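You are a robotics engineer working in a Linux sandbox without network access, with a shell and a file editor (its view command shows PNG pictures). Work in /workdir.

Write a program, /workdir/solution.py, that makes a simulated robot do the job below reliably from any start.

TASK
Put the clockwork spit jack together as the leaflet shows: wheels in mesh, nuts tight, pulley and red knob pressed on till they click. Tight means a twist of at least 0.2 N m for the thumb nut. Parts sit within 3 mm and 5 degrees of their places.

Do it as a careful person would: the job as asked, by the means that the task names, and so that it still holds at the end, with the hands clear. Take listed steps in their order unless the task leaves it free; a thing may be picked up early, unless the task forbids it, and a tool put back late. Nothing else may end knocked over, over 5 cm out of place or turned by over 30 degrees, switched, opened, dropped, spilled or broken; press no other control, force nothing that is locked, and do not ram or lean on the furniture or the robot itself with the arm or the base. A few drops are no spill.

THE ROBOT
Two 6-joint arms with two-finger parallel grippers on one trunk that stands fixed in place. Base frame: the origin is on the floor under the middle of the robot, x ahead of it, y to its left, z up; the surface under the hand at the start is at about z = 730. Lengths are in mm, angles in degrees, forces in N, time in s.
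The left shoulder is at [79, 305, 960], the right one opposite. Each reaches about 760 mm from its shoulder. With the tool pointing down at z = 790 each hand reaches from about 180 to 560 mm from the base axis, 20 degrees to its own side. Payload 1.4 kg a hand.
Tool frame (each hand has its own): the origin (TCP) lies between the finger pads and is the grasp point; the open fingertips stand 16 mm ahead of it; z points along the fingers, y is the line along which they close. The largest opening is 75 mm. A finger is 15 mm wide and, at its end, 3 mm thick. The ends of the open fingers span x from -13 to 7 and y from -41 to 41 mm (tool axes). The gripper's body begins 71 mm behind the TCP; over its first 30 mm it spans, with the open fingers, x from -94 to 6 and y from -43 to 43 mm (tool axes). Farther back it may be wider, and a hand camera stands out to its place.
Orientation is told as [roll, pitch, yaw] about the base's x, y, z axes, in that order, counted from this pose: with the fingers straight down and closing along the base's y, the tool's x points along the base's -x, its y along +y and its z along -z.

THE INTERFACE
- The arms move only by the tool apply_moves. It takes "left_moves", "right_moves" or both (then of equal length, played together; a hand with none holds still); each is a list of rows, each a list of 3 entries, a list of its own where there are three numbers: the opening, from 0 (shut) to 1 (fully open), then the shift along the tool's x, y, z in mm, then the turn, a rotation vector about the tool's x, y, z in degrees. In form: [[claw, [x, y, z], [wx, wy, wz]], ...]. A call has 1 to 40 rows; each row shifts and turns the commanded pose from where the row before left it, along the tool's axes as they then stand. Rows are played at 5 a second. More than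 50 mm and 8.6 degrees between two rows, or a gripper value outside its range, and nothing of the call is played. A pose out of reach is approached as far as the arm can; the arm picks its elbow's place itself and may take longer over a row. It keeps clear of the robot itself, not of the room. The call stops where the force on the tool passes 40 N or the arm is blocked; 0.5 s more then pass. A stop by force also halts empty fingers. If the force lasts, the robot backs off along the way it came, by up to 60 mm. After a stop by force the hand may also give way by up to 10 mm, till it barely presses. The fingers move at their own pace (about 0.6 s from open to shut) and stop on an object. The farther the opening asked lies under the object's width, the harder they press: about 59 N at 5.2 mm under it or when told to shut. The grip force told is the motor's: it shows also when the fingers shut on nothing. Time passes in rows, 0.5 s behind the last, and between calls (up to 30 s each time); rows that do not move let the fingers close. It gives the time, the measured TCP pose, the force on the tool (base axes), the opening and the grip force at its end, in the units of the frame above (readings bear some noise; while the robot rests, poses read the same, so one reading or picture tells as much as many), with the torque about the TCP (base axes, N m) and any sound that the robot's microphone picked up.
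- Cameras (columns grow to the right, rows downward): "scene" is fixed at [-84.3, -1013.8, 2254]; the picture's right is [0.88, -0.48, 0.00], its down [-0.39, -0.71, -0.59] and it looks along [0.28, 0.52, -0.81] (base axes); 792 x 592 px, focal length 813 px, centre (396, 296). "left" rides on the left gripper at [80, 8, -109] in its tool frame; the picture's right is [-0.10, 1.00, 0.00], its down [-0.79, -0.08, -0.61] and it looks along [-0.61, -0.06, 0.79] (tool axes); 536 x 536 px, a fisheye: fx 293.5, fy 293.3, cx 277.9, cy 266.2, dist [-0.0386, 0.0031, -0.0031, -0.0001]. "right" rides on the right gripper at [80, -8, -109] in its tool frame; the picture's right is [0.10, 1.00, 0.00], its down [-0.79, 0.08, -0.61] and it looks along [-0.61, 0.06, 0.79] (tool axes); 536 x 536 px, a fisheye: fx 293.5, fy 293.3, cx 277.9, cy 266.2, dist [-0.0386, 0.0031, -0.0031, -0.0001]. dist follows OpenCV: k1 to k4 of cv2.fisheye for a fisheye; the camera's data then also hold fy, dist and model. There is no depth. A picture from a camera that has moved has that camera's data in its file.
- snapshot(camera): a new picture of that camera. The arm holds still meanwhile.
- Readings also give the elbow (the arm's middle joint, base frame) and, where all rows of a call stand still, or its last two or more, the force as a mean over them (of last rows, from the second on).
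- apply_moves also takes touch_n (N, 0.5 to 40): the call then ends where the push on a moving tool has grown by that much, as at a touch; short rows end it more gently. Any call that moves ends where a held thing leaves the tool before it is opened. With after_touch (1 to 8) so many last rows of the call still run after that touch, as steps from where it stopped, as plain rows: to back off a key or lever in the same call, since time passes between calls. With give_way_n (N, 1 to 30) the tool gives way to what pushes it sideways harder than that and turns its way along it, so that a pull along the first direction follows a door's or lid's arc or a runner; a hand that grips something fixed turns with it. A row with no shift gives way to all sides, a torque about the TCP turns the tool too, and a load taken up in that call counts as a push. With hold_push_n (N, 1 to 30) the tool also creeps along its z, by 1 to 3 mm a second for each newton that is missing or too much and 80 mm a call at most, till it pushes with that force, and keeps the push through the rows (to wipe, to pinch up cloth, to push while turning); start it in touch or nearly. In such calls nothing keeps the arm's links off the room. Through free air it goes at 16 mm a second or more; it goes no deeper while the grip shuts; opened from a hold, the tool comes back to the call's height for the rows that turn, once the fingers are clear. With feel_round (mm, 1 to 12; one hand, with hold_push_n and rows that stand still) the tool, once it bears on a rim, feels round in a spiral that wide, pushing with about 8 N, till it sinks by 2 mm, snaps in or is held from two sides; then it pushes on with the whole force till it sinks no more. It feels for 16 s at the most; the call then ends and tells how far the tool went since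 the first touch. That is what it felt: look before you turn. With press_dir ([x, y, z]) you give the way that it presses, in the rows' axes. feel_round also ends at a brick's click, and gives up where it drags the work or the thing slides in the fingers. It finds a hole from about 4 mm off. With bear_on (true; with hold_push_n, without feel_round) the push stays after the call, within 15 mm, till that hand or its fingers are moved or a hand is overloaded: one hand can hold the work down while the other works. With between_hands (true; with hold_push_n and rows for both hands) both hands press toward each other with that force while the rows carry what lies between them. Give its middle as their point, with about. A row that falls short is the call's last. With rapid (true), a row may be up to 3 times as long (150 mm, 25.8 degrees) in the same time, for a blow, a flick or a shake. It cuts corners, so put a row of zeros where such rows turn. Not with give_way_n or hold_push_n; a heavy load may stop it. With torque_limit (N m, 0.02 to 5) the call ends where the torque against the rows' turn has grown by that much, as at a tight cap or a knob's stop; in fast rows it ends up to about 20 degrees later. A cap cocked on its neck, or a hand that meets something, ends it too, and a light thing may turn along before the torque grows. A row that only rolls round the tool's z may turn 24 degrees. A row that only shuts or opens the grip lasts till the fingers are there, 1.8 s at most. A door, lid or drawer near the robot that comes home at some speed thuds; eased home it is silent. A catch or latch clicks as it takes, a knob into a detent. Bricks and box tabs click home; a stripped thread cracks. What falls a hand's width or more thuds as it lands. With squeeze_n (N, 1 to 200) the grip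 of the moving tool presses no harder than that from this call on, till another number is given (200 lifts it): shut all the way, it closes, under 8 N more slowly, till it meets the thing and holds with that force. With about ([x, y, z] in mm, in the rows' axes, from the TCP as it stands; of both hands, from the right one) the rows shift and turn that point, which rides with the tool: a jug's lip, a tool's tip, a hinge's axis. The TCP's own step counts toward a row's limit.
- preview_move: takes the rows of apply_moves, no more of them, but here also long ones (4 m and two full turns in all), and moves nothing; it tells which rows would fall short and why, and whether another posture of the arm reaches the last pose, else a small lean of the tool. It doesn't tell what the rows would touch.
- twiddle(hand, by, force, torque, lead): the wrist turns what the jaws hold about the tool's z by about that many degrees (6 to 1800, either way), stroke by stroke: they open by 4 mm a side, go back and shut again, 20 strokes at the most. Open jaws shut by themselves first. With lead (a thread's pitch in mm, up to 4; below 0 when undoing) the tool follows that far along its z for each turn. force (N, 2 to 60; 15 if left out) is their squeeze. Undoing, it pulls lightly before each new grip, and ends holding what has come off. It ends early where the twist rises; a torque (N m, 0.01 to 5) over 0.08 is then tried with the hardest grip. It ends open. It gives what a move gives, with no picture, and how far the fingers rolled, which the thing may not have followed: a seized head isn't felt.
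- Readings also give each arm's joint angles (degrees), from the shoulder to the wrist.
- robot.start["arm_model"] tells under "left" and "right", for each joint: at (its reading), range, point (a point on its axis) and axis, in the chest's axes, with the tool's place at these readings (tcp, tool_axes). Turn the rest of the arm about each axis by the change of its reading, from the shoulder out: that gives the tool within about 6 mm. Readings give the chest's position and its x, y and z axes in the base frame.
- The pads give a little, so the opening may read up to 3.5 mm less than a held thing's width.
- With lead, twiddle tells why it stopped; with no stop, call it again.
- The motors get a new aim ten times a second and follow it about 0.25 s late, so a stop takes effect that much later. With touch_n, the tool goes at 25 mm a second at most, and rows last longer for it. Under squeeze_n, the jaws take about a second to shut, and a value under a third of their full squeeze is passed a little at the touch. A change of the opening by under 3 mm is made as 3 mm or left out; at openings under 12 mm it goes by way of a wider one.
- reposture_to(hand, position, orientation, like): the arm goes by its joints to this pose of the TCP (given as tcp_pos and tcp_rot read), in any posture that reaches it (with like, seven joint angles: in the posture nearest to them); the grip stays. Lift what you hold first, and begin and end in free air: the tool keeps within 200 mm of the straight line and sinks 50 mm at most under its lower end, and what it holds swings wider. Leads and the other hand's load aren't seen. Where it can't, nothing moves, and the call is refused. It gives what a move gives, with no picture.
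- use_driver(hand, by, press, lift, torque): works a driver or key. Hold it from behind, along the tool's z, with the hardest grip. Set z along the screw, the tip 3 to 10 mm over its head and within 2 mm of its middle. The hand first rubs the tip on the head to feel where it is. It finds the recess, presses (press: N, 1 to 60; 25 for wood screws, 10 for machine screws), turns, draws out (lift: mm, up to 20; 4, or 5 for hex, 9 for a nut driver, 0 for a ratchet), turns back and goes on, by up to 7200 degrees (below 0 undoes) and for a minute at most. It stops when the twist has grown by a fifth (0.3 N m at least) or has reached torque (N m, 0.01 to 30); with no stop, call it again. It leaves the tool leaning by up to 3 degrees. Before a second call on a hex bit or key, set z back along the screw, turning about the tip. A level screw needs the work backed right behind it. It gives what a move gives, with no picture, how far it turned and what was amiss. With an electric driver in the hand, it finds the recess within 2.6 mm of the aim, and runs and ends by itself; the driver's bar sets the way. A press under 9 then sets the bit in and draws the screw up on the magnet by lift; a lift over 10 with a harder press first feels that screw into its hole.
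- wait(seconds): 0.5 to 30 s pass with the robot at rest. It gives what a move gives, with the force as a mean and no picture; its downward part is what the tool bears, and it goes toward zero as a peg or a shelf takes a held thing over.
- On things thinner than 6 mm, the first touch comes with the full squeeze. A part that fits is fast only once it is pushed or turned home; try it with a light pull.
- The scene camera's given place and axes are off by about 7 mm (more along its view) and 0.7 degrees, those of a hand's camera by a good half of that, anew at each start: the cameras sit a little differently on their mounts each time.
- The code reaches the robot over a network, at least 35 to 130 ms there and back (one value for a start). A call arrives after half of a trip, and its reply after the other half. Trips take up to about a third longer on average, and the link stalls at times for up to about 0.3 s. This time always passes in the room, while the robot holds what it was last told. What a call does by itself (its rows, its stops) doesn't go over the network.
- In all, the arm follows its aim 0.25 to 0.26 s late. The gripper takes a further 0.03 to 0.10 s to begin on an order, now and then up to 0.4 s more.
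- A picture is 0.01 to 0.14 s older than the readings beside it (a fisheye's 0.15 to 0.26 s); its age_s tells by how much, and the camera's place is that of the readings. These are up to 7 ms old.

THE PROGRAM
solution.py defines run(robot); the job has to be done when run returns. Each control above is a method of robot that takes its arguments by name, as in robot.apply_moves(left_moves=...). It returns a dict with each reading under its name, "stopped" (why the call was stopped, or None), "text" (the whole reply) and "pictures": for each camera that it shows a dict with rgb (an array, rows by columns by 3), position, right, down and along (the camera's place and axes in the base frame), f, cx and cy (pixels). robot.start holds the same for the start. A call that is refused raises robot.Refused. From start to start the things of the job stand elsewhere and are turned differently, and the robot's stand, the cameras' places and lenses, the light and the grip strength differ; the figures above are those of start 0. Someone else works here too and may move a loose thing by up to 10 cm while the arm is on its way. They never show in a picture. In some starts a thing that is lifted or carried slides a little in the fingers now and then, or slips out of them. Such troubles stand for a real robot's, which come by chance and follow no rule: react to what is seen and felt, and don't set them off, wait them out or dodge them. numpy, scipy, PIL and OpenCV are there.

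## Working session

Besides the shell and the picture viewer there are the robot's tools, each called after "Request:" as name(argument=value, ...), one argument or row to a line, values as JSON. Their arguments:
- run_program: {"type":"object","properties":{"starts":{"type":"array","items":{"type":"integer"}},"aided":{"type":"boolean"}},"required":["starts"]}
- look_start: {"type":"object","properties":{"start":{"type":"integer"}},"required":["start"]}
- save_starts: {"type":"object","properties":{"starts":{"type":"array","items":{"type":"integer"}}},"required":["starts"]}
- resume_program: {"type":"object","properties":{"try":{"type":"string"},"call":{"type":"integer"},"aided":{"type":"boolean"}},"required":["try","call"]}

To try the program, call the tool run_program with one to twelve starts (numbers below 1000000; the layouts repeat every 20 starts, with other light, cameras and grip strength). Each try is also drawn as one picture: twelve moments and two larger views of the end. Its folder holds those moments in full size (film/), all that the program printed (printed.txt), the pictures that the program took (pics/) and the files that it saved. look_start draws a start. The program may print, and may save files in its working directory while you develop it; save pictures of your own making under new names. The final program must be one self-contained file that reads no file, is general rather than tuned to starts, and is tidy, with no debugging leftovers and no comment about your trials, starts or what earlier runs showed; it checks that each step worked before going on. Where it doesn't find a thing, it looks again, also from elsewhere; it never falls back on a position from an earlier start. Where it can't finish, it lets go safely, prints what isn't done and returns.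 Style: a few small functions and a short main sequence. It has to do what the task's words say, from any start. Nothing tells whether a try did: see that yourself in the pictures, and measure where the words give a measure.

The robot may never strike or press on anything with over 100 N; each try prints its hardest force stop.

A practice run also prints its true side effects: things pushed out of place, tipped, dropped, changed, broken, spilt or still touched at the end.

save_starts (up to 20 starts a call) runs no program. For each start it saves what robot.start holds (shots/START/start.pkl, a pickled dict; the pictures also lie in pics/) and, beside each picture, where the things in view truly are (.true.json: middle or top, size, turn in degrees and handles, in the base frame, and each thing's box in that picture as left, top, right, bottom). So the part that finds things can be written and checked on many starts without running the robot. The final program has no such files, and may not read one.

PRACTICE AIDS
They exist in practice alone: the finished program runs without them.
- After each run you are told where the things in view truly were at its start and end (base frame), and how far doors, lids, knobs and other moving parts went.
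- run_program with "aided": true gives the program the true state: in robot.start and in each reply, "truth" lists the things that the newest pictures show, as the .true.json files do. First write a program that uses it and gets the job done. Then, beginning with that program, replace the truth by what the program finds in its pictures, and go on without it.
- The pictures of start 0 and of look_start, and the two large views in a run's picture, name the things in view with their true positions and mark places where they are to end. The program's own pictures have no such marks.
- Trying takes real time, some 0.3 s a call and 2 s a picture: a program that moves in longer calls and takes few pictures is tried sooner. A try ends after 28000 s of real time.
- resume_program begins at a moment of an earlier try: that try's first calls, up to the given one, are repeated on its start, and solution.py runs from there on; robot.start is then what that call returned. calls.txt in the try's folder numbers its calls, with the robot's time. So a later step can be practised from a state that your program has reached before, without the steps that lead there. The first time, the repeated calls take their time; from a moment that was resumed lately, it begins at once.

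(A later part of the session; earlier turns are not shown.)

```bash
cd /workdir && wc -l src/* && cat src/40_arm.py
```

```text
    12 src/05_head.py
    99 src/10_geometry.py
   122 src/20_shapes.py
    68 src/25_models.py
    77 src/27_kinds.py
   108 src/30_views.py
   202 src/40_arm.py
    27 src/50_fit.py
    98 src/55_calib.py
   159 src/57_find.py
   194 src/60_bench.py
   221 src/62_look.py
   106 src/65_plan.py
   136 src/70_handle.py
   213 src/75_seat.py
    82 src/80_main.py
    14 src/90_run.py
  1938 total
# ---------------------------------------------------------------- the arms

JOINTS = [0, 1, 3, 4, 5, 6]
FRICTION = np.array([0.35, 0.95, 0.45, 0.45, 0.4, 0.45])    # degrees that a joint trails its command
PLAY = np.array([0.2, 0.05, 0.0, 0.0, 0.06, 0.03])          # degrees that a link trails its motor
SAG = np.array([0.0, 0.055, 0.06, 0.35, 0.45, 0.0])         # degrees that a joint gives to each N m
STIFFNESS = np.radians([80, 80, 80, 10, 10, 10])            # N m for each degree that a joint is off its command
STRETCH = 16    # degrees that the elbow stays bent
TRUNK = nudged(np.eye(4), np.array([0, 0, 0, 0, -0.66, 0]), 960 * UP)    # the trunk leans back a little, which no reading tells


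class Stuck(Exception):
    """A step that cannot be done as things stand."""


class Arm:
    """One arm, steered by true poses: fault holds its joint offsets and its camera's place on the mount."""

    def __init__(self, robot, side):
        self.robot, self.side = robot, side
        model, chest = robot.start["arm_model"][side], robot.start["chest position"]
        self.zero, self.limits = np.array(model["at"])[JOINTS], np.array(model["range"])[JOINTS]
        self.pivots, self.axes = carry(TRUNK, np.add(model["point"], chest))[JOINTS], unit(model["axis"] @ TRUNK[:3, :3].T)[JOINTS]
        self.tip = TRUNK @ pose(np.add(model["tcp"], chest), Rotation.from_matrix(np.transpose(model["tool_axes"])).as_matrix())
        self.base = self.pivots[0]
        self.fault, self.slack, self.q, self.claw = np.zeros(12), np.zeros(6), self.zero, 1.0
        self.thing, self.held, self.push = None, None, 0.0    # what the hand holds, its pose in the tool's axes, and a push on it
        self.clicked, self.wish, self.shunned = False, None, []    # wish is the tool's pose that a step is after; those that failed are shunned
        self.note(robot.start)
        self.slack, self.lead, self.bias, self.aim = np.zeros(6), np.zeros(6), np.zeros(6), self.q
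        self.picture = robot.start["pictures"][side]
        self.lens = inverse(self.chain(self.q)[0]) @ TRUNK @ View(self.picture).told

    @property
    def joints(self):
        return self.q + self.slack

    @property
    def part(self):
        """The pose of what the hand holds."""
        return self.tool() @ self.held

    @property
    def load(self):
        return self.thing and (self.thing.shape, self.held)

    def chain(self, q):
        """The tool's pose at these joint angles, with each joint's axis and a point on it."""
        R, shift, axes, pivots = np.eye(3), np.zeros(3), np.zeros((6, 3)), np.zeros((6, 3))
        for i, angle in enumerate(np.radians(q - self.zero)):
            axes[i], pivots[i] = R @ self.axes[i], R @ self.pivots[i] + shift
            R = R @ cv2.Rodrigues(self.axes[i] * angle)[0]
            shift = pivots[i] - R @ self.pivots[i]
        return pose(shift, R) @ self.tip, axes, pivots

    def rates(self, q, point=None):
        """The tool's pose, and how a point riding with it shifts and turns for a degree of each joint."""
        T, axes, pivots = self.chain(q)
        return T, np.vstack([np.radians(np.cross(axes, (T[:3, 3] if point is None else point) - pivots)).T, axes.T])

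    def bend(self, q, fault):
        """How much farther the joints truly stand than they read."""
        T, axes, pivots = self.chain(q)
        middles = np.vstack([pivots[:1], (pivots[1:-1] + pivots[2:]) / 2, [carry(T, [-40, 0, -90])]])
        weights = np.triu(np.tile([0, 1.4, 1.0, 0.45, 0.4, 0.7], (6, 1))) * 9.81e-3
        arms = weights @ middles - weights.sum(1)[:, None] * pivots
        return fault[:6] + SAG * (axes[:, 1] * arms[:, 0] - axes[:, 0] * arms[:, 1])

    def tool(self, q=None, fault=None):
        q = self.joints if q is None else q
        return self.chain(q + self.bend(q, self.fault if fault is None else fault))[0]

    def mount(self, fault=None):
        return nudged(self.lens, (self.fault if fault is None else fault)[6:])

    def joints_for(self, poses):
        """The joint angles at which the chain ends in each of the poses."""
        (e1, n, _, _, e5, e6), (p1, p2, p3, p4, p5, p6) = self.axes, self.pivots
        wrist, M = p6 + e6 * ((p5 - p6) @ e6), poses @ inverse(self.tip)
        goal = M[:, :3, :3] @ wrist + M[:, :3, 3]
        yaw = spun(e1, wrist - p1, goal - p1)
        goal, ahead, aside = (spin(e1, -yaw, v) for v in (goal - p1, M[:, :3, :3] @ e6, M[:, :3, :3] @ e5))
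        pitch = spun(n, e5, np.cross(n, ahead) * np.sign(np.cross(n, e6) @ e5))
        lean = spun(e5, e6, spin(n, -pitch, ahead))
        roll = spun(e6, e5, spin(e5, -lean, spin(n, -pitch, aside)))
        upper, fore, span = (v - (v @ n)[..., None] * n for v in (p3 - p2, p4 - p3, goal + p1 - p2 - spin(n, pitch, wrist - p4)))
        cosine = ((span ** 2).sum(1) - upper @ upper - fore @ fore) / (2 * np.linalg.norm(upper) * np.linalg.norm(fore))
        elbow = np.degrees(np.arccos(np.clip(cosine, -1, 1))) * np.sign(spun(n, upper, fore)) - spun(n, upper, fore)
        shoulder = spun(n, upper + spin(n, elbow, fore), span)
        return wrap(self.zero + np.c_[yaw, shoulder, elbow, pitch - shoulder - elbow, lean, roll])

    def ease(self, poses):
        """By how many degrees the joints keep off their limits at each of these true poses."""
        q = self.joints_for(poses) - self.fault[:6] - SAG * [0, 5, 3, 1, 0, 0]
        return np.minimum(q - self.limits[:, 0] - [0, 0, STRETCH, 0, 0, 0], self.limits[:, 1] - q).min(1)

    def solve(self, T):
        """The readings at which the tool truly stands at T."""
        if self.ease(T[None])[0] < 0:
            raise Stuck("a pose is out of reach")
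        q = self.joints_for(T[None])[0]
        here, J = self.rates(q)
        q = q + np.linalg.solve(J.T @ J + 0.01 * np.eye(6), J.T @ gap(T, here))
        return q - self.bend(q, self.fault)

    def note(self, reply):
        """Takes in the readings of a reply."""
        self.clicked |= "snap" in reply["text"] or "click" in reply["text"]
        read = TRUNK @ pose(reply[self.side + "_tcp_pos"],
                            Rotation.from_euler("xyz", reply[self.side + "_tcp_rot"], degrees=True).as_matrix() @ FINGERS_DOWN)
        rough = np.array(reply[self.side + "_joint angles"])[JOINTS]
        here, J = self.rates(rough)
        self.shift_to(rough + np.linalg.solve(J.T @ J + np.eye(6), J.T @ gap(read, here)))
        self.width = reply[self.side + "_gripper_width"]
        self.force, self.torque = (np.array(reply[self.side + name]) for name in ("_wrist_force", "_torque"))

    def shift_to(self, q):
        self.slack = np.clip(self.slack - (q - self.q), -PLAY, PLAY)
        self.q = q

    def play(self, aims, claw=None, **options):
        """Commands these joint angles one after the other; gives why the arm stopped, if it did."""
        self.claw = self.claw if claw is None else claw
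        rows, last = [], self.chain(self.aim)[0]
        for T in (self.chain(q)[0] for q in aims):
            step = gap(T, last)
            count = int(max(np.linalg.norm(step[:3]) / 48, np.linalg.norm(step[3:]) / 8.2)) + 1
            for _ in range(count):
                rows.append([self.claw, *((step.reshape(2, 3) / count) @ last[:3, :3]).tolist()])
                last = nudged(last, step / count)
        for first in range(0, len(rows), 40):
            reply = self.robot.apply_moves(**{self.side + "_moves": rows[first:first + 40]}, **options)
            self.note(reply)
            if reply["stopped"]:
                break
        self.aim = self.q if reply["stopped"] else aims[-1]
        if self.thing and self.width < 1.2:
            raise Stuck(f"the {self.thing.kind.name} has slipped out of the fingers")
        return reply["stopped"]

    def effort(self, q):
        """How far the command has to lie beyond the joints for the hand to bear its load and push it down."""
        if not self.thing:
            return 0
        T, axes, pivots = self.chain(q)
        middle, foot = carry(T @ self.held, [self.thing.shape.middle, np.zeros(3)])
        return np.cross(axes, self.thing.kind.weight * (middle - pivots) - self.push * (foot - pivots))[:, 2] / 1000 / STIFFNESS

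    def follow(self, path, claw=None, free=False, **options):
        """Leads the links along a path of joint angles, each command ahead by the joint's friction; in free air it learns from the miss."""
        here, lead, aims = self.joints, self.lead, []
        for q in path:
            way = np.clip((q - here) / 0.08, -1, 1)
            lead = lead * (1 - np.abs(way)) + way * (FRICTION + PLAY)
            aims.append(q + lead + self.bias + self.effort(q))
            here = q
        self.lead, stopped = lead, self.play(aims, claw, **options)
        if free and not stopped and np.linalg.norm(gap(self.tool(), self.tool(here))[:3]) < 15:
            self.bias = np.clip(self.bias + 0.4 * (here - self.joints), -1.5, 1.5)
        return stopped

    def line(self, T, step=30.0, start=None, about=np.zeros(3)):
        """Joint angles along the way to T on which a point of the tool goes straight."""
        here, T = (X @ pose(about) for X in (self.tool() if start is None else start, T))
        way = gap(T, here)
        count = int(max(np.linalg.norm(way[:3]), 5 * np.linalg.norm(way[3:])) / step) + 1
        return [self.solve(nudged(here, way * k / count) @ pose(-about)) for k in range(1, count + 1)]

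    def move(self, T, step=30.0, claw=None, **options):
        return self.follow(self.line(T, step), claw, **options)

    def settle(self, T, within=0.5, about=np.zeros(3), tries=4):
        """Repeats the command till a point of the tool rests near its place; gives what is still missing."""
        for k in range(tries + 1):
            miss = carry(T, about) - carry(self.tool(), about)
            if k == tries or np.linalg.norm(miss * [1, 1, 0.5]) < within:
                return miss
            self.follow([self.solve(T)] * 2, free=True)

    def relax(self):
        """Stops pushing on whatever the hand touches."""
        self.push, self.lead = 0.0, np.zeros(6)
        self.follow([self.joints])

    def grip(self, opening, **options):
        """Sets the fingers' opening (mm) with the arm at rest."""
        self.play([self.aim], float(np.clip(opening / 75, 0, 1)), **options)

    def look(self):
        return self.own(View(self.robot.snapshot(camera=self.side)["pictures"][self.side]), self.joints, self.width)

    def imagine(self, T):
        """The view from a pose of the tool, to tell what it would show."""
        view = self.own(View(self.picture), self.joints, 75)
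        view.T = T @ self.mount()
        return view

    def own(self, view, q, width):
        """Places a view that this arm took at the given readings."""
        view.arm, view.q, view.width, view.T = self, q, width, self.tool(q) @ self.mount()
        view.masks = [(shape, inverse(self.mount())) for shape in (PALM, fingers(round(width), 0.7))]
        return view
```

```bash
cd /workdir && cat src/05_head.py src/60_bench.py
```

```text
from collections import namedtuple
from contextlib import suppress
from functools import cache, cached_property, lru_cache
from itertools import product

import cv2
import numpy as np
from numpy.lib.stride_tricks import sliding_window_view
from scipy.spatial.transform import Rotation

LENS_CIRCLE = 300
BRASS, STEEL, BLACK, BLUE, COPPER, BRONZE, BEECH, RED, MAT, WOOD, FINGER, PEG = range(12)
# ---------------------------------------------------------------- what stands where, and ways round it

STRIDE = np.array([0.22, 0.22, 0.2, 0.16, 0.14, 0.13])    # rows for each degree of a joint
SAFE_HEIGHT = 822    # over any loose part
GAPS = np.array([14, 10, 7])    # by how much the fingers may open wider than a part


class Thing:
    def __init__(self, shape, T, kind=None):
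        self.shape, self.T, self.kind, self.seat, self.sure = shape, T, kind, None, False
        self.origin = None    # where it lay before it was first taken up

    @property
    def middle(self):
        return carry(self.T, self.shape.middle)

    @property
    def body(self):
        return self.shape, self.T


class Relief:
    """The height of whatever stands on each square millimetre of the table, also as if all things were fatter."""
    FAT, LOW, SIZE = np.array([0, 1, 2, 3, 5, 8, 12, 20], np.float32), np.array([150, -800]), np.array([750, 1600])

    def __init__(self, things):
        top = np.full(self.SIZE, TABLE_TOP, np.float32)
        for thing in things:
            points = carry(thing.T, thing.shape.skin(1.0 if thing.shape.radius < 200 else 2.0))
            np.maximum.at(top.reshape(-1), self.cells(points), points[:, 2])
        top, self.tops = cv2.morphologyEx(top, cv2.MORPH_CLOSE, np.ones((5, 5))), []
        for grown in range(int(self.FAT[-1]) + 1):
            self.tops += [top.reshape(-1)] * (grown in self.FAT)
            top = cv2.dilate(top, cv2.getStructuringElement(cv2.MORPH_RECT if grown % 5 in (1, 3) else cv2.MORPH_CROSS, (3, 3)))

    def cells(self, points):
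        i, j = (np.clip(points[..., k] - (self.LOW[k] - 0.5), 0, self.SIZE[k] - 1).astype(np.int32) for k in (0, 1))
        return i * self.SIZE[1] + j

    def room(self, poses, points):
        """How far the points keep off everything, at each of the poses."""
        rooms = []
        for part in np.array_split(poses.astype(np.float32), len(poses) // 200 + 1):
            placed = carry_all(part, points.astype(np.float32))
            cells = self.cells(placed)
            rooms.append(np.max([np.minimum((placed[..., 2] - top[cells]).min(1), fat) for top, fat in zip(self.tops, self.FAT)], 0))
        return np.concatenate(rooms)

    def hand_room(self, poses, opening, load=None):
        """The same for a hand with its load, which is a shape and its pose in the tool's axes."""
        tips, rest = hand_points(round(opening))
        if load:
            tips = np.vstack([tips, carry(load[1], load[0].skin(4.0))])
        return np.minimum(self.room(poses, tips), self.room(poses, rest) - 5)

    def opening_at(self, tool, width):
        """How wide to open the fingers round a part so as to leave them most room."""
        return max(np.minimum(width + GAPS, 75), key=lambda opening: self.hand_room(tool[None], opening)[0] + opening / 8)

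    def rise(self, shape, T):
        """How far a thing at this pose has to go up to hang clear of everything."""
        points = carry(T, shape.skin(2.0))
        return max(20, (self.tops[2][self.cells(points)] - points[:, 2]).max() + 8)


@cache
def hand_points(opening):
    """Close-set points on the fingers' ends, and wide-set ones on the rest of the hand."""
    backs = [np.linspace([-26, side * (opening / 2 + 4), -12.6], [-92, side * (opening / 2 + 12), -62], 10) for side in (1, -1)]
    fine, coarse = fingers(opening).skin(3.5), np.vstack([fingers(opening).skin(9.0), WRIST.skin(16.0), *backs])
    return fine[fine[:, 2] > -14], coarse[(coarse[:, 2] < -14) & (coarse[:, 2] > -200)]


def eased(arm, T):
    """T, or where the arm can't reach it the nearest pose drawn in and leaning outward."""
    outward = unit((T[:3, 3] - arm.base) * [1, 1, 0])
    tries = np.array([nudged(T, np.r_[-k * outward, np.cross(outward, UP) * k / 2]) for k in range(0, 80, 4)])
    return tries[np.argmax(arm.ease(tries) > 1)]


class Bench:
    """The robot's picture of the table."""

    def __init__(self, robot):
        self.arms = [Arm(robot, "left"), Arm(robot, "right")]
        self.mat, self.frame = Thing(MAT_SHAPE, pose([490, 0, MAT_TOP])), Thing(FRAME, None, frame)
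        self.things, self.lost, self.known = [Thing(UNSEEN, pose())], {}, (None, None)

    @property
    def seated(self):
        return [thing for thing in self.things if thing.seat]

    @property
    def loose(self):
        return [thing for thing in self.things if not thing.seat and thing is not self.frame]

    @property
    def missing(self):
        """The kinds of which not all parts have been found."""
        needed, found = [seat.kind for seat in SEATS], [thing.kind for thing in self.things]
        return [kind for kind in dict.fromkeys(needed) if found.count(kind) < needed.count(kind)]

    def bodies_near(self, point, without=None, reach=110):
        return [t.body for t in self.things if t is not without and np.linalg.norm(t.middle - point) < reach + t.shape.radius]

    def floors(self, point):
        """The heights of what a part may rest on there."""
        outside = (np.abs(carry(inverse(self.mat.T), point)[:2]) - MAT_SHAPE.corners.max(0)[:2]).max()
        return [MAT_TOP] * int(outside < 20) + [TABLE_TOP] * int(outside > -30)

    def jack(self, without=None):
        """The frame and what sits on it, as one shape."""
        return Shape(*[thing.shape.placed(inverse(self.frame.T) @ thing.T) for thing in [self.frame, *self.seated] if thing is not without])

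    def move_jack(self, T):
        shift = T @ inverse(self.frame.T)
        for thing in [self.frame, *self.seated]:
            thing.T = shift @ thing.T

    def relief(self, without=None):
        things = [self.mat, Thing(LEAFLET, self.mat.T), Thing(PLATFORM, pose())] + [t for t in self.things if t is not without]
        mark = b"".join(t.T.tobytes() for t in things)
        if self.known[0] != mark:
            self.known = mark, Relief(things)
        return self.known[1]

    def route(self, arm, goal, opening):
        """A free path of joint angles to the goal: straight if it is near, else over the top."""
        relief, ends = self.relief(), np.array([arm.tool(), goal])
        outline = np.vstack([fingers(75).corners, *([carry(arm.held, arm.thing.shape.corners)] if arm.thing else [])])
        safe, tight = SAFE_HEIGHT * (np.linalg.norm(gap(*ends)[:2]) > 50), relief.hand_room(ends, opening, arm.load) - 1.0
        perch, best = pose(arm.base + [330, 0, 40], leaning(0, 25)), (-np.inf, None)
        for between, height in product(([], [perch]), (safe, 840, 870, 900, 930, 970)):
            try:
                over = [eased(arm, raised(T, max(0, height - carry(T, outline)[:, 2].min()))) for T in ends]
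                stops = [arm.joints, *arm.line(over[0], start=ends[0])][:1 if over[0][2, 3] < ends[0, 2, 3] + 1 else None]
                stops += [arm.solve(T) for T in between + over[1:]] + (arm.line(goal, start=over[1]) if over[1][2, 3] > goal[2, 3] + 1 else [])
            except Stuck:
                continue
            path = [q for a, b in zip(stops, stops[1:]) for q in np.linspace(a, b, int(np.abs(b - a) @ STRIDE) + 2)[1:]]
            poses = np.array([arm.tool(q) for a, b in zip(stops[:1] + path, path) for q in ((2 * a + b) / 3, (a + 2 * b) / 3, b)])
            aside = np.linalg.norm((poses[:, None] - ends)[:, :, :2] * [40, 40, 40, 1], axis=(2, 3))
            room = relief.hand_room(poses, opening, arm.load)
            spare = (room - np.minimum((tight + 0.3 * aside).min(1), 14)).min()    # only near its ends may the way be as tight as they are
            if spare >= 0:
                return path
            if room.min() >= min(*tight, 2):
                best = max(best, (spare, path), key=lambda pair: pair[0])
        say('route', tight, round(best[0], 1))
        if best[1] is None:
            raise Stuck("there is no free way for the hand")
        return best[1]

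    def travel(self, arm, goal, opening=None):
        arm.bias = 0.3 * arm.bias
        for rise in 0, 30, 60:
            if rise:
                say('TROUBLE travel', gap(arm.tool(), goal))
                arm.relax()
                arm.move(eased(arm, raised(arm.tool(), rise)), 10)
            path = self.route(arm, goal, max(arm.width, opening or 0))
            arm.follow(path + path[-1:], None if opening is None else opening / 75, free=True)
            if np.linalg.norm(gap(arm.tool(), goal) * [1, 1, 1, 3, 3, 3]) < 25:
                return
        raise Stuck("the arm doesn't get to its place")

    def park(self, arm):
        """Takes a hand out of the other's way, if it isn't there."""
        side = np.sign(arm.base[1])
        goal = pose([300, side * 470, 930], leaning(side * 20, 10))
        if np.linalg.norm(gap(arm.tool(), goal)) > 30:
            self.travel(arm, goal)

    def go(self, arm, goal, opening=None):
        """Takes a hand to the goal through free air."""
        self.park(self.arms[arm is self.arms[0]])
        self.travel(arm, goal, opening)

    def look_at(self, arm, target, offset, roll=0):
        """A list with a picture of the target, taken as near as can be to the place that lies off it by offset; empty if there is none."""
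        inward, poses, costs = unit((arm.base - target) * [1, 1, 0]), [], []
        for pull, rise, twist, aside in product(range(0, 161, 40), (0, 40, 80), range(-120, 121, 30), (5, 20, 35)):
            eye = target + offset + pull * inward + rise * UP
            R = leaning(heading(-inward) + twist, 0)
            R = swing(R @ turn([0, 1, 0], aside - 36)[:, 2], unit(target - eye)) @ R
            poses.append(pose(eye - R @ arm.lens[:3, 3], R))
            costs.append(pull + 1.5 * rise + abs(aside - 20) + abs(twist - roll) / 3)
        poses, ease = np.array(poses), arm.ease(np.array(poses))
        order = [k for k in np.argsort(costs + 400 / np.maximum(ease, 1)) if ease[k] > 6][:60]
        for T in poses[order][self.relief().hand_room(poses[order], 75) > 11][:5] if order else []:
            with suppress(Stuck):
                self.go(arm, T, opening=75)
                return [arm.look()]
        return []
```

```bash
cd /workdir && cat src/70_handle.py src/75_seat.py
```

```text
# ---------------------------------------------------------------- picking up and putting down

IN_HAND = np.array([2.0, 0.5, 1.0, 0.7, 1.5, 1.0])    # doubts on a held part's pose, in the tool's axes
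SLID = np.array([3.0, 0.5, 3.0, 0.7, 6.0, 1.0])


def between_pads(held, grasp):
    """A part's pose in the tool's axes once the pads have squared it."""
    held = pose(R=swing(held[:3, :3] @ grasp.T[:3, 1], np.array([0, 1.0, 0]))) @ held
    return pose([0, -carry(held, grasp.T[:3, 3])[1], 0]) @ held


def in_hand(arm, view):
    """Measures how a part lies in the fingers, where it may have slid."""
    kind, tool, expected = arm.thing.kind, arm.tool(), arm.part
    clue = Evidence(view, carry(expected, kind.shape.middle), (), cell_for(kind))
    slides = np.array(list(product(range(-6, 7, 2), range(-8, 13, 2), range(-18, 19, 6))))
    poses = np.array([tool @ pose([x, 0, z], turn([0, 1, 0], tilt)) @ arm.held for x, z, tilt in slides])
    slid = poses[np.argmax(clue.support(kind, poses)[:, SHIFT, SHIFT] * (1 - np.linalg.norm(slides / [60, 100, 150], axis=1)))]
    tried = []
    for guess, spread, usual in (expected, IN_HAND, 1.8), (slid, SLID, 1):
        T, share, _ = fit(kind.shape, guess, [view], trust_about(guess, tool, spread))
        tried.append((usual * (share * max(clue.support(kind, T[None])[0, SHIFT, SHIFT], 0) + 25), T))
    say('in hand', *[(round(m / u - 25), gap(inverse(tool) @ T, arm.held)) for (m, T), u in zip(tried, (1.8, 1))], 'SLID' * int(tried[1][0] > tried[0][0]))
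    T = max(tried, key=lambda pair: pair[0])[1]
    snap(view, carry(T, kind.shape.middle), kind.shape.radius + 20, [(kind.shape, T)], 'hand')
    arm.held = inverse(tool) @ T


def approach(bench, arm, thing, grasp):
    """Brings the open hand over a part and makes sure of its pose."""
    tool = arm.wish = thing.T @ grasp.T
    rise = max(25, carry(thing.T, thing.shape.corners)[:, 2].max() + 8 - carry(tool, fingers(0).corners)[:, 2].min())
    bench.go(arm, eased(arm, raised(tool, rise)), bench.relief().opening_at(tool, grasp.width))
    view = arm.look()
    merit, T = confirm(bench, thing, [view])
    say('approach', thing.kind.name, arm.side, round(merit), T is not None and gap(T, thing.T), grasp.width, grasp.T[:3, 3], grasp.T[:3, 2])
    snap(view, thing.middle, thing.shape.radius + 25, [(thing.shape, thing.T if T is None else T)], f'pick {merit:.0f}')
    if merit < LIKELY or thing.kind.apart(T, thing.T)[0] > 6:
        thing.sure = False
        raise Stuck(f"the {thing.kind.name} isn't where it was")
    thing.T = T


def pick(bench, arm, thing, grasp):
    """Takes a part up till it hangs clear."""
    approach(bench, arm, thing, grasp)
    tool, thing.sure, thing.origin = thing.T @ grasp.T, False, thing.T if thing.origin is None else thing.origin
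    arm.move(raised(tool, 14), 8)
    arm.settle(raised(tool, 12), 1.5)
    arm.move(tool, 4)
    miss = arm.settle(tool, 1.5, tries=3)
    say('at', miss, arm.bias)
    arm.grip(0, squeeze_n=60)
    if abs(arm.width + 1.5 - grasp.width) > 3.5:
        raise Stuck(f"the fingers missed the {thing.kind.name}")
    bench.things.remove(thing)
    arm.thing, arm.held, arm.clicked = thing, between_pads(inverse(arm.tool()) @ thing.T, grasp), False
    arm.move(eased(arm, raised(tool, bench.relief().rise(*thing.body))), 6)
    in_hand(arm, arm.look())


def steer(arm, goal, offset, step=3.0):
    """Moves a held part toward an offset from a pose; gives the offset that it gets to."""
    arm.move(pose(offset) @ goal @ inverse(arm.held), step)
    return (arm.part - goal)[:3, 3]


def withdraw(bench, arm, rise):
    """Opens the fingers, draws them out from under whatever overhangs them, and lifts the hand."""
    arm.grip(bench.relief().opening_at(arm.tool(), arm.width + 1.5))
    if arm.tool()[2, 2] > -0.8 and bench.relief().hand_room(arm.tool()[None], arm.width)[0] < -3:
        arm.move(eased(arm, raised(arm.tool() @ pose([0, 0, -30]), 2)), 6)
    arm.move(eased(arm, raised(arm.tool(), rise)), 6)


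def let_go(bench, arm, T):
    """Eases off and leaves a part, which is taken to be at this pose."""
    thing, arm.thing = arm.thing, None
    arm.relax()
    thing.T = T
    bench.things.append(thing)
    withdraw(bench, arm, max(25, carry(T, thing.shape.corners)[:, 2].max() + 6 - carry(arm.tool(), fingers(0).corners)[:, 2].min()))


def put_down(bench, arm, end):
    """Sets a held part down on the table or the mat."""
    bench.go(arm, raised(end, 20) @ inverse(arm.held))
    in_hand(arm, arm.look())
    end = arm.thing.kind.nearest(end, arm.part)
    steer(arm, end, 8 * UP, 5)
    at = steer(arm, end, -3 * UP, 2)
    if at[2] < -1.5 or arm.force[2] < 1:
        at = steer(arm, end, [*at[:2], at[2] - 4], 2)
    say('down', gap(arm.part, end), arm.force)
    arm.thing.sure = upright(end, 2)
    let_go(bench, arm, pose([*at[:2], 0]) @ end)


def fetch(bench, choose, goal):
    """Takes up a part, if need be by way of other places, so that it can be put at the goal; gives the arm that holds it."""
    for _ in range(5):
        thing = choose()
        if not thing.sure:
            inspect(bench, thing)
        arm, grasp, stops = plan(bench, thing, goal)
        pick(bench, arm, thing, grasp)
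        stop, end = next_stop(bench, arm, stops)
        if stop is goal:
            return arm
        put_down(bench, arm, end)
    raise Stuck(f"the {thing.kind.name} doesn't come to lie right")


def recover(bench):
    """After a mishap: leaves both hands empty and in free air, and makes sure of the frame."""
    for arm in bench.arms:
        thing, arm.push = arm.thing, 0.0
        arm.shunned, arm.wish = arm.shunned + [arm.wish] * (arm.wish is not None), None
        if thing and arm.width > 1.2:
            with suppress(Stuck):
                arm.move(eased(arm, raised(arm.tool(), bench.relief().rise(thing.shape, arm.part))), 6)
                thing.T = arm.part
                spots = free_spots(bench, None, max(55, round(thing.shape.radius))) * (thing.kind is not bridge)
                put_down(bench, arm, next_stop(bench, arm, [*rests(thing, spots, True), Stop(thing.origin[None], REGRASP, 25, False)])[1])
        if arm.thing is bench.frame:
            thing.T = level(arm.part, MAT_TOP)
            bench.things.append(thing)
        elif arm.thing:
            bench.lost[thing.kind] = arm.tool()[:3, 3]
        if thing:
            thing.sure, arm.thing = False, None
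        if arm.claw == 0 or bench.relief().hand_room(arm.tool()[None], arm.width)[0] < 3:
            withdraw(bench, arm, 40)
    if not bench.frame.sure:
        find_jack(bench)
# ---------------------------------------------------------------- putting parts on their pegs

HOME = 2.7     # a part that comes this near to its height is down
TIGHT = 0.42   # the twist on a nut to go for, with the wrist's friction


def seat_pose(frame_pose, seat, yaw=0.0):
    return frame_pose @ pose([*seat.at, seat.height], turn(UP, yaw))


def seat_stop(bench, seat):
    poses = np.concatenate([seat_pose(bench.frame.T, seat, yaw) @ seat.kind.twins for yaw in seat.yaws])
    return Stop(poses, 0.0, bench.relief().rise(seat.kind.shape, poses[0]), True)


def jack_in(bench, view, without=None):
    """The frame's pose as one view shows it; a part to do without counts only as being in the way."""
    jack, blockers = bench.jack(without), [without.body] if without else []
    trust = trust_about(bench.frame.T, view.T, [1.5, 1.5, 1.5, 0.3, 0.3, 0.3])
    spread = np.linalg.inv(trust) + np.diag(np.square([5, 5, 0, 0, 0, 3]))
    T, share, _ = fit(jack, bench.frame.T, [view], np.linalg.inv(spread), (6, 4, 3, 2, 1.5, 1, 1, 0.7, 0.7), blockers)
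    say('jack', round(share, 2), gap(T, bench.frame.T))
    snap(view, bench.frame.middle, 130, [(jack, T), *blockers], f'jack {share:.2f}')
    if share < 0.32:
        bench.frame.sure = False
        raise Stuck("the frame isn't where it was")
    return T


def follow_jack(bench, view, without=None):
    """Takes over where a view shows the jack to stand, but not how aslant; gives the pose as seen."""
    seen = jack_in(bench, view, without)
    bench.move_jack(nudged(bench.frame.T, gap(seen, bench.frame.T) * [1, 1, 1, 0, 0, 1]))
    return seen


def height_over(bench, thing, views):
    """How much higher a part on the jack sits than it should, the share of its edges that the views show there, and its pose."""
    for view in views:
        view.T = bench.frame.T @ inverse(jack_in(bench, view, thing)) @ view.T
    bodies, spread = bench.bodies_near(thing.middle, thing), np.array([0.7, 0.7, 1.5, 0.7, 0.7, 3])
    fits = [fit(thing.shape, raised(thing.T, height), views, spread, (2, 1.5, 1, 0.7), bodies) for height in range(0, 13, 3)]
    T, share, _ = max(fits, key=lambda found: found[1] - (found[0] - thing.T)[2, 3] / 300)
    say('height', thing.kind.name, len(views), [(round(f[1], 2), (f[0] - thing.T)[2, 3].round(1)) for f in fits], gap(T, thing.T))
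    snap(views[0], thing.middle, thing.shape.radius + 25, [(thing.shape, T)], f'seated {share:.2f}')
    return carry(T - thing.T, thing.shape.corners)[:, 2].max(), share, T


def check_seat(bench, thing, views):
    """Makes sure that a part sits where it is taken to, looking again where the views leave doubt; a nut is taken to be as high as it is seen."""
    height, share, T = height_over(bench, thing, views) if views else (0, 0, None)
    if height > HOME - 0.5 or share < 0.3:
        height, share, T = height_over(bench, thing, look_round(bench, thing.middle, 170))
    if share < 0.2:
        bench.things.remove(thing)
        bench.lost[thing.kind] = thing.middle
        raise Stuck(f"the {thing.kind.name} isn't on its peg")
    if height > HOME:
        thing.T, thing.sure, thing.seat = T, True, thing.seat if thing.kind is nut else None
        raise Stuck(f"the {thing.kind.name} sits too high")


def hover(bench, arm, seat):
    """Hangs a held part over its peg and measures both; gives the pose that it is to end in."""
    stop, goal = next_stop(bench, arm, [seat_stop(bench, seat)])
    place = inverse(bench.frame.T) @ goal
    bench.go(arm, eased(arm, raised(goal, stop.rise + 6) @ inverse(arm.held)))
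    view = arm.look()
    in_hand(arm, view)
    arm.thing.T = arm.part
    return seat.kind.nearest(follow_jack(bench, view, arm.thing) @ place, arm.part)


def tap_in(arm, seat, goal):
    """Taps a part on its peg's tip, each time at the likeliest place, till it slips over it; gives its offset from the goal then."""
    tip, errors = raised(goal, seat.lead), np.stack(np.meshgrid(*[np.arange(-6, 6.1, 0.5)] * 3, indexing="ij"), -1)
    along = errors @ unit(tip[:3, 3] - (arm.tool() @ arm.mount())[:3, 3])    # a camera errs most along its line of sight
    odds = (1 + ((errors ** 2).sum(-1) - along ** 2) / 6 + along ** 2 / 24) ** -3.5
    aside = 0.0
    for _ in range(round(20 / seat.catch ** 2) + 8):
        rim = (odds * errors[..., 2]).sum() / odds.sum()
        wish = errors[:, :, 0, :2].reshape(-1, 2)[cv2.GaussianBlur(odds.sum(2), (0, 0), 2).argmax()] + aside
        steer(arm, tip, [*wish, rim + 4])
        arm.settle(pose([*wish, rim + 3]) @ tip @ inverse(arm.held), 1.0, arm.held[:3, 3], 2)
        at = steer(arm, tip, [*wish, rim - 5], 2)
        if at[2] < rim - 1.5:
            at = steer(arm, tip, [*at[:2], rim - 9], 2)
        caught, below = 0.9 * np.exp(-((errors - at)[..., :2] ** 2).sum(-1) ** 2 / seat.catch ** 4) + 0.003, errors[..., 2] - at[2]
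        inside = odds * caught * (1 + (np.minimum(below, 7) - seat.sink) ** 2 / 3) ** -3
        odds = odds * (1 - caught) * (1 + below ** 2 / 3) ** -3
        say('tap', wish, round(rim, 1), at, arm.force, (inside.sum() / odds.sum()).round(2))
        if inside.sum() > 4 * odds.sum():
            return at + seat.lead * UP
        aside = 2.5 * (inside.sum() > 0.5 * odds.sum() and not aside)    # where it may be in, a tap beside the hole tells the tip's height
        odds += inside
    raise Stuck(f"the {seat.kind.name} doesn't find its peg")


def slide_home(arm, goal, at):
    """Lowers a part along its peg; where it catches, a toothed one is turned to and fro and any other shifted."""
    toothed = arm.thing.kind in (large_wheel, small_wheel, fly)
    for k in range(13):
        twist = (-1) ** k * ((k + 1) // 2 % 3) * (8 if toothed else 1.5 if arm.thing.kind is bridge else 0)
        aside, turned = turn(UP, 135 * k)[:2, 0] * min(2 * k, 4) * (not toothed), goal @ pose(R=turn(UP, twist))
        for height in np.r_[np.arange(at[2] - (12 if k == 0 else 5), 6, -12), -4 if k == 0 else -2]:
            at = steer(arm, turned, [*0.7 * at[:2] + aside, height])
            say('slide', twist, aside, round(height), at, gap(arm.part, goal)[3:], arm.force)
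            if at[2] > height + 4:
                break
        if at[2] < HOME and (k > 2 or arm.thing.kind is not bridge):
            return
    raise Stuck(f"the {arm.thing.kind.name} doesn't go home")


def press_home(arm, goal, at):
    """Presses a part on, harder and harder, till it clicks."""
    for arm.push in range(6, 31, 3):
        at = steer(arm, goal, at - UP)
        say('press', arm.push, at, arm.force)
        if arm.clicked:
            return
    raise Stuck(f"the {arm.thing.kind.name} doesn't click")


def mount(bench, arm, seat):
    """Puts the part in a hand on its seat; a nut only on top of its thread."""
    thing, goal = arm.thing, hover(bench, arm, seat)
    at = tap_in(arm, seat, goal)
    if seat.kind in (pulley, knob):
        press_home(arm, goal, at)
    elif seat.kind is not nut:
        slide_home(arm, goal, at)
    say('end', gap(arm.part, goal))
    yaw = heading((inverse(bench.frame.T) @ arm.part)[:3, 0]) if len(seat.yaws) > 1 else seat.yaws[0]
    let_go(bench, arm, raised(seat_pose(bench.frame.T, seat, yaw), (seat.lead - seat.sink) * (seat.kind is nut)))
    thing.seat = seat
    check_seat(bench, thing, [arm.look()])
    return thing


def sweep(bench, arm, thing):
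    """The longest run of free tool poses that grip a nut and go clockwise round it, 8 degrees apart."""
    grip, turns = pose([0, 0, 22], FINGERS_DOWN), np.arange(0, 720, 8)
    poses = np.array([thing.T @ pose(R=turn(UP, -angle)) @ grip for angle in turns])
    free = (arm.ease(poses) > 5) & (bench.relief(without=thing).hand_room(poses, 36) > 1.0)
    ends = np.flatnonzero(np.diff(np.r_[0, free, 0])).reshape(-1, 2)
    first, last = ends[np.diff(ends).argmax()] if len(ends) else (0, 0)
    return poses[first:min(last, first + 30)]


def twist_on(arm, thing):
    """The torque about a nut's axis that the hand bears."""
    return arm.torque[2] + np.cross(arm.tool()[:3, 3] - thing.T[:3, 3], arm.force)[2] / 1000


def regrip(arm, poses, squeeze):
    """Turns the open hand back through the poses and shuts it at the first."""
    here = np.argmin([np.linalg.norm(arm.solve(T) - arm.joints) for T in poses])
    arm.follow([arm.solve(T) for T in poses[here::-1]], free=True)
    if np.linalg.norm(arm.settle(poses[0], 1.5, tries=2)) > 6:
        raise Stuck("the fingers don't get round the nut")
    arm.grip(0, squeeze_n=squeeze)
    if abs(arm.width - 24.5) > 3.5:
        raise Stuck("the fingers missed the nut")


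def ease_off(arm):
    arm.relax()
    arm.grip(35)


def tighten(arm, thing, poses):
    """Turns a nut on by small steps, feeling the twist; tells whether it is tight."""
    regrip(arm, poses, 60)
    twists = []
    for angle in range(4, min(8 * len(poses), 81), 4):
        arm.follow([arm.solve(nudged(poses[0], np.r_[0, 0, 0, -angle * UP], thing.T[:3, 3]))])
        twists.append(twist_on(arm, thing))
        if twists[-1] > TIGHT:
            break
    say('tighten', np.round(twists, 2).tolist())
    ease_off(arm)
    return min(twists[-2:]) > 0.75 * TIGHT


def screw_down(bench, thing):
    """Spins a nut down its thread, stroke by stroke, and tightens it."""
    arm = max(bench.arms, key=lambda arm: len(sweep(bench, arm, thing)) - np.linalg.norm(arm.tool()[:3, 3] - thing.middle) / 100)
    if len(poses := sweep(bench, arm, thing)) < 6:
        raise Stuck("there is no room to turn a nut")
    bench.go(arm, raised(poses[len(poses) // 2], 30), 35)
    follow_jack(bench, arm.look())
    poses, turned, home = sweep(bench, arm, thing), 0, seat_pose(bench.frame.T, thing.seat)
    arm.settle(raised(poses[len(poses) // 2], 15), 1.5)
    arm.move(poses[len(poses) // 2], 4)
    while turned < 9 * 360:
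        regrip(arm, poses, 25)
        stopped = arm.follow([arm.solve(raised(T, -1.5 * (turned < 360) - k / 45)) for k, T in enumerate(poses)], torque_limit=0.15)
        stroke = 8 * np.argmin([np.linalg.norm(arm.solve(T) - arm.joints) for T in poses]) + 8
        say('stroke', turned, stroke, stopped, (arm.tool() - poses[0])[:3, 3], arm.force, twist_on(arm, thing).round(2))
        ease_off(arm)
        turned += stroke
        thing.T = raised(thing.T, -min(stroke / 360, (thing.T - home)[2, 3]))
        poses = sweep(bench, arm, thing)
        if (stopped or turned > 7 * 360) and tighten(arm, thing, poses):
            thing.T = home
            arm.move(raised(arm.tool(), 30), 6)
            return check_seat(bench, thing, [arm.look()])
    arm.move(raised(arm.tool(), 30), 6)
    height, _, T = height_over(bench, thing, look_round(bench, thing.middle, 170))
    if height > 4.5:
        thing.T, thing.sure, thing.seat = T, False, None
    raise Stuck("a nut doesn't come tight")
```

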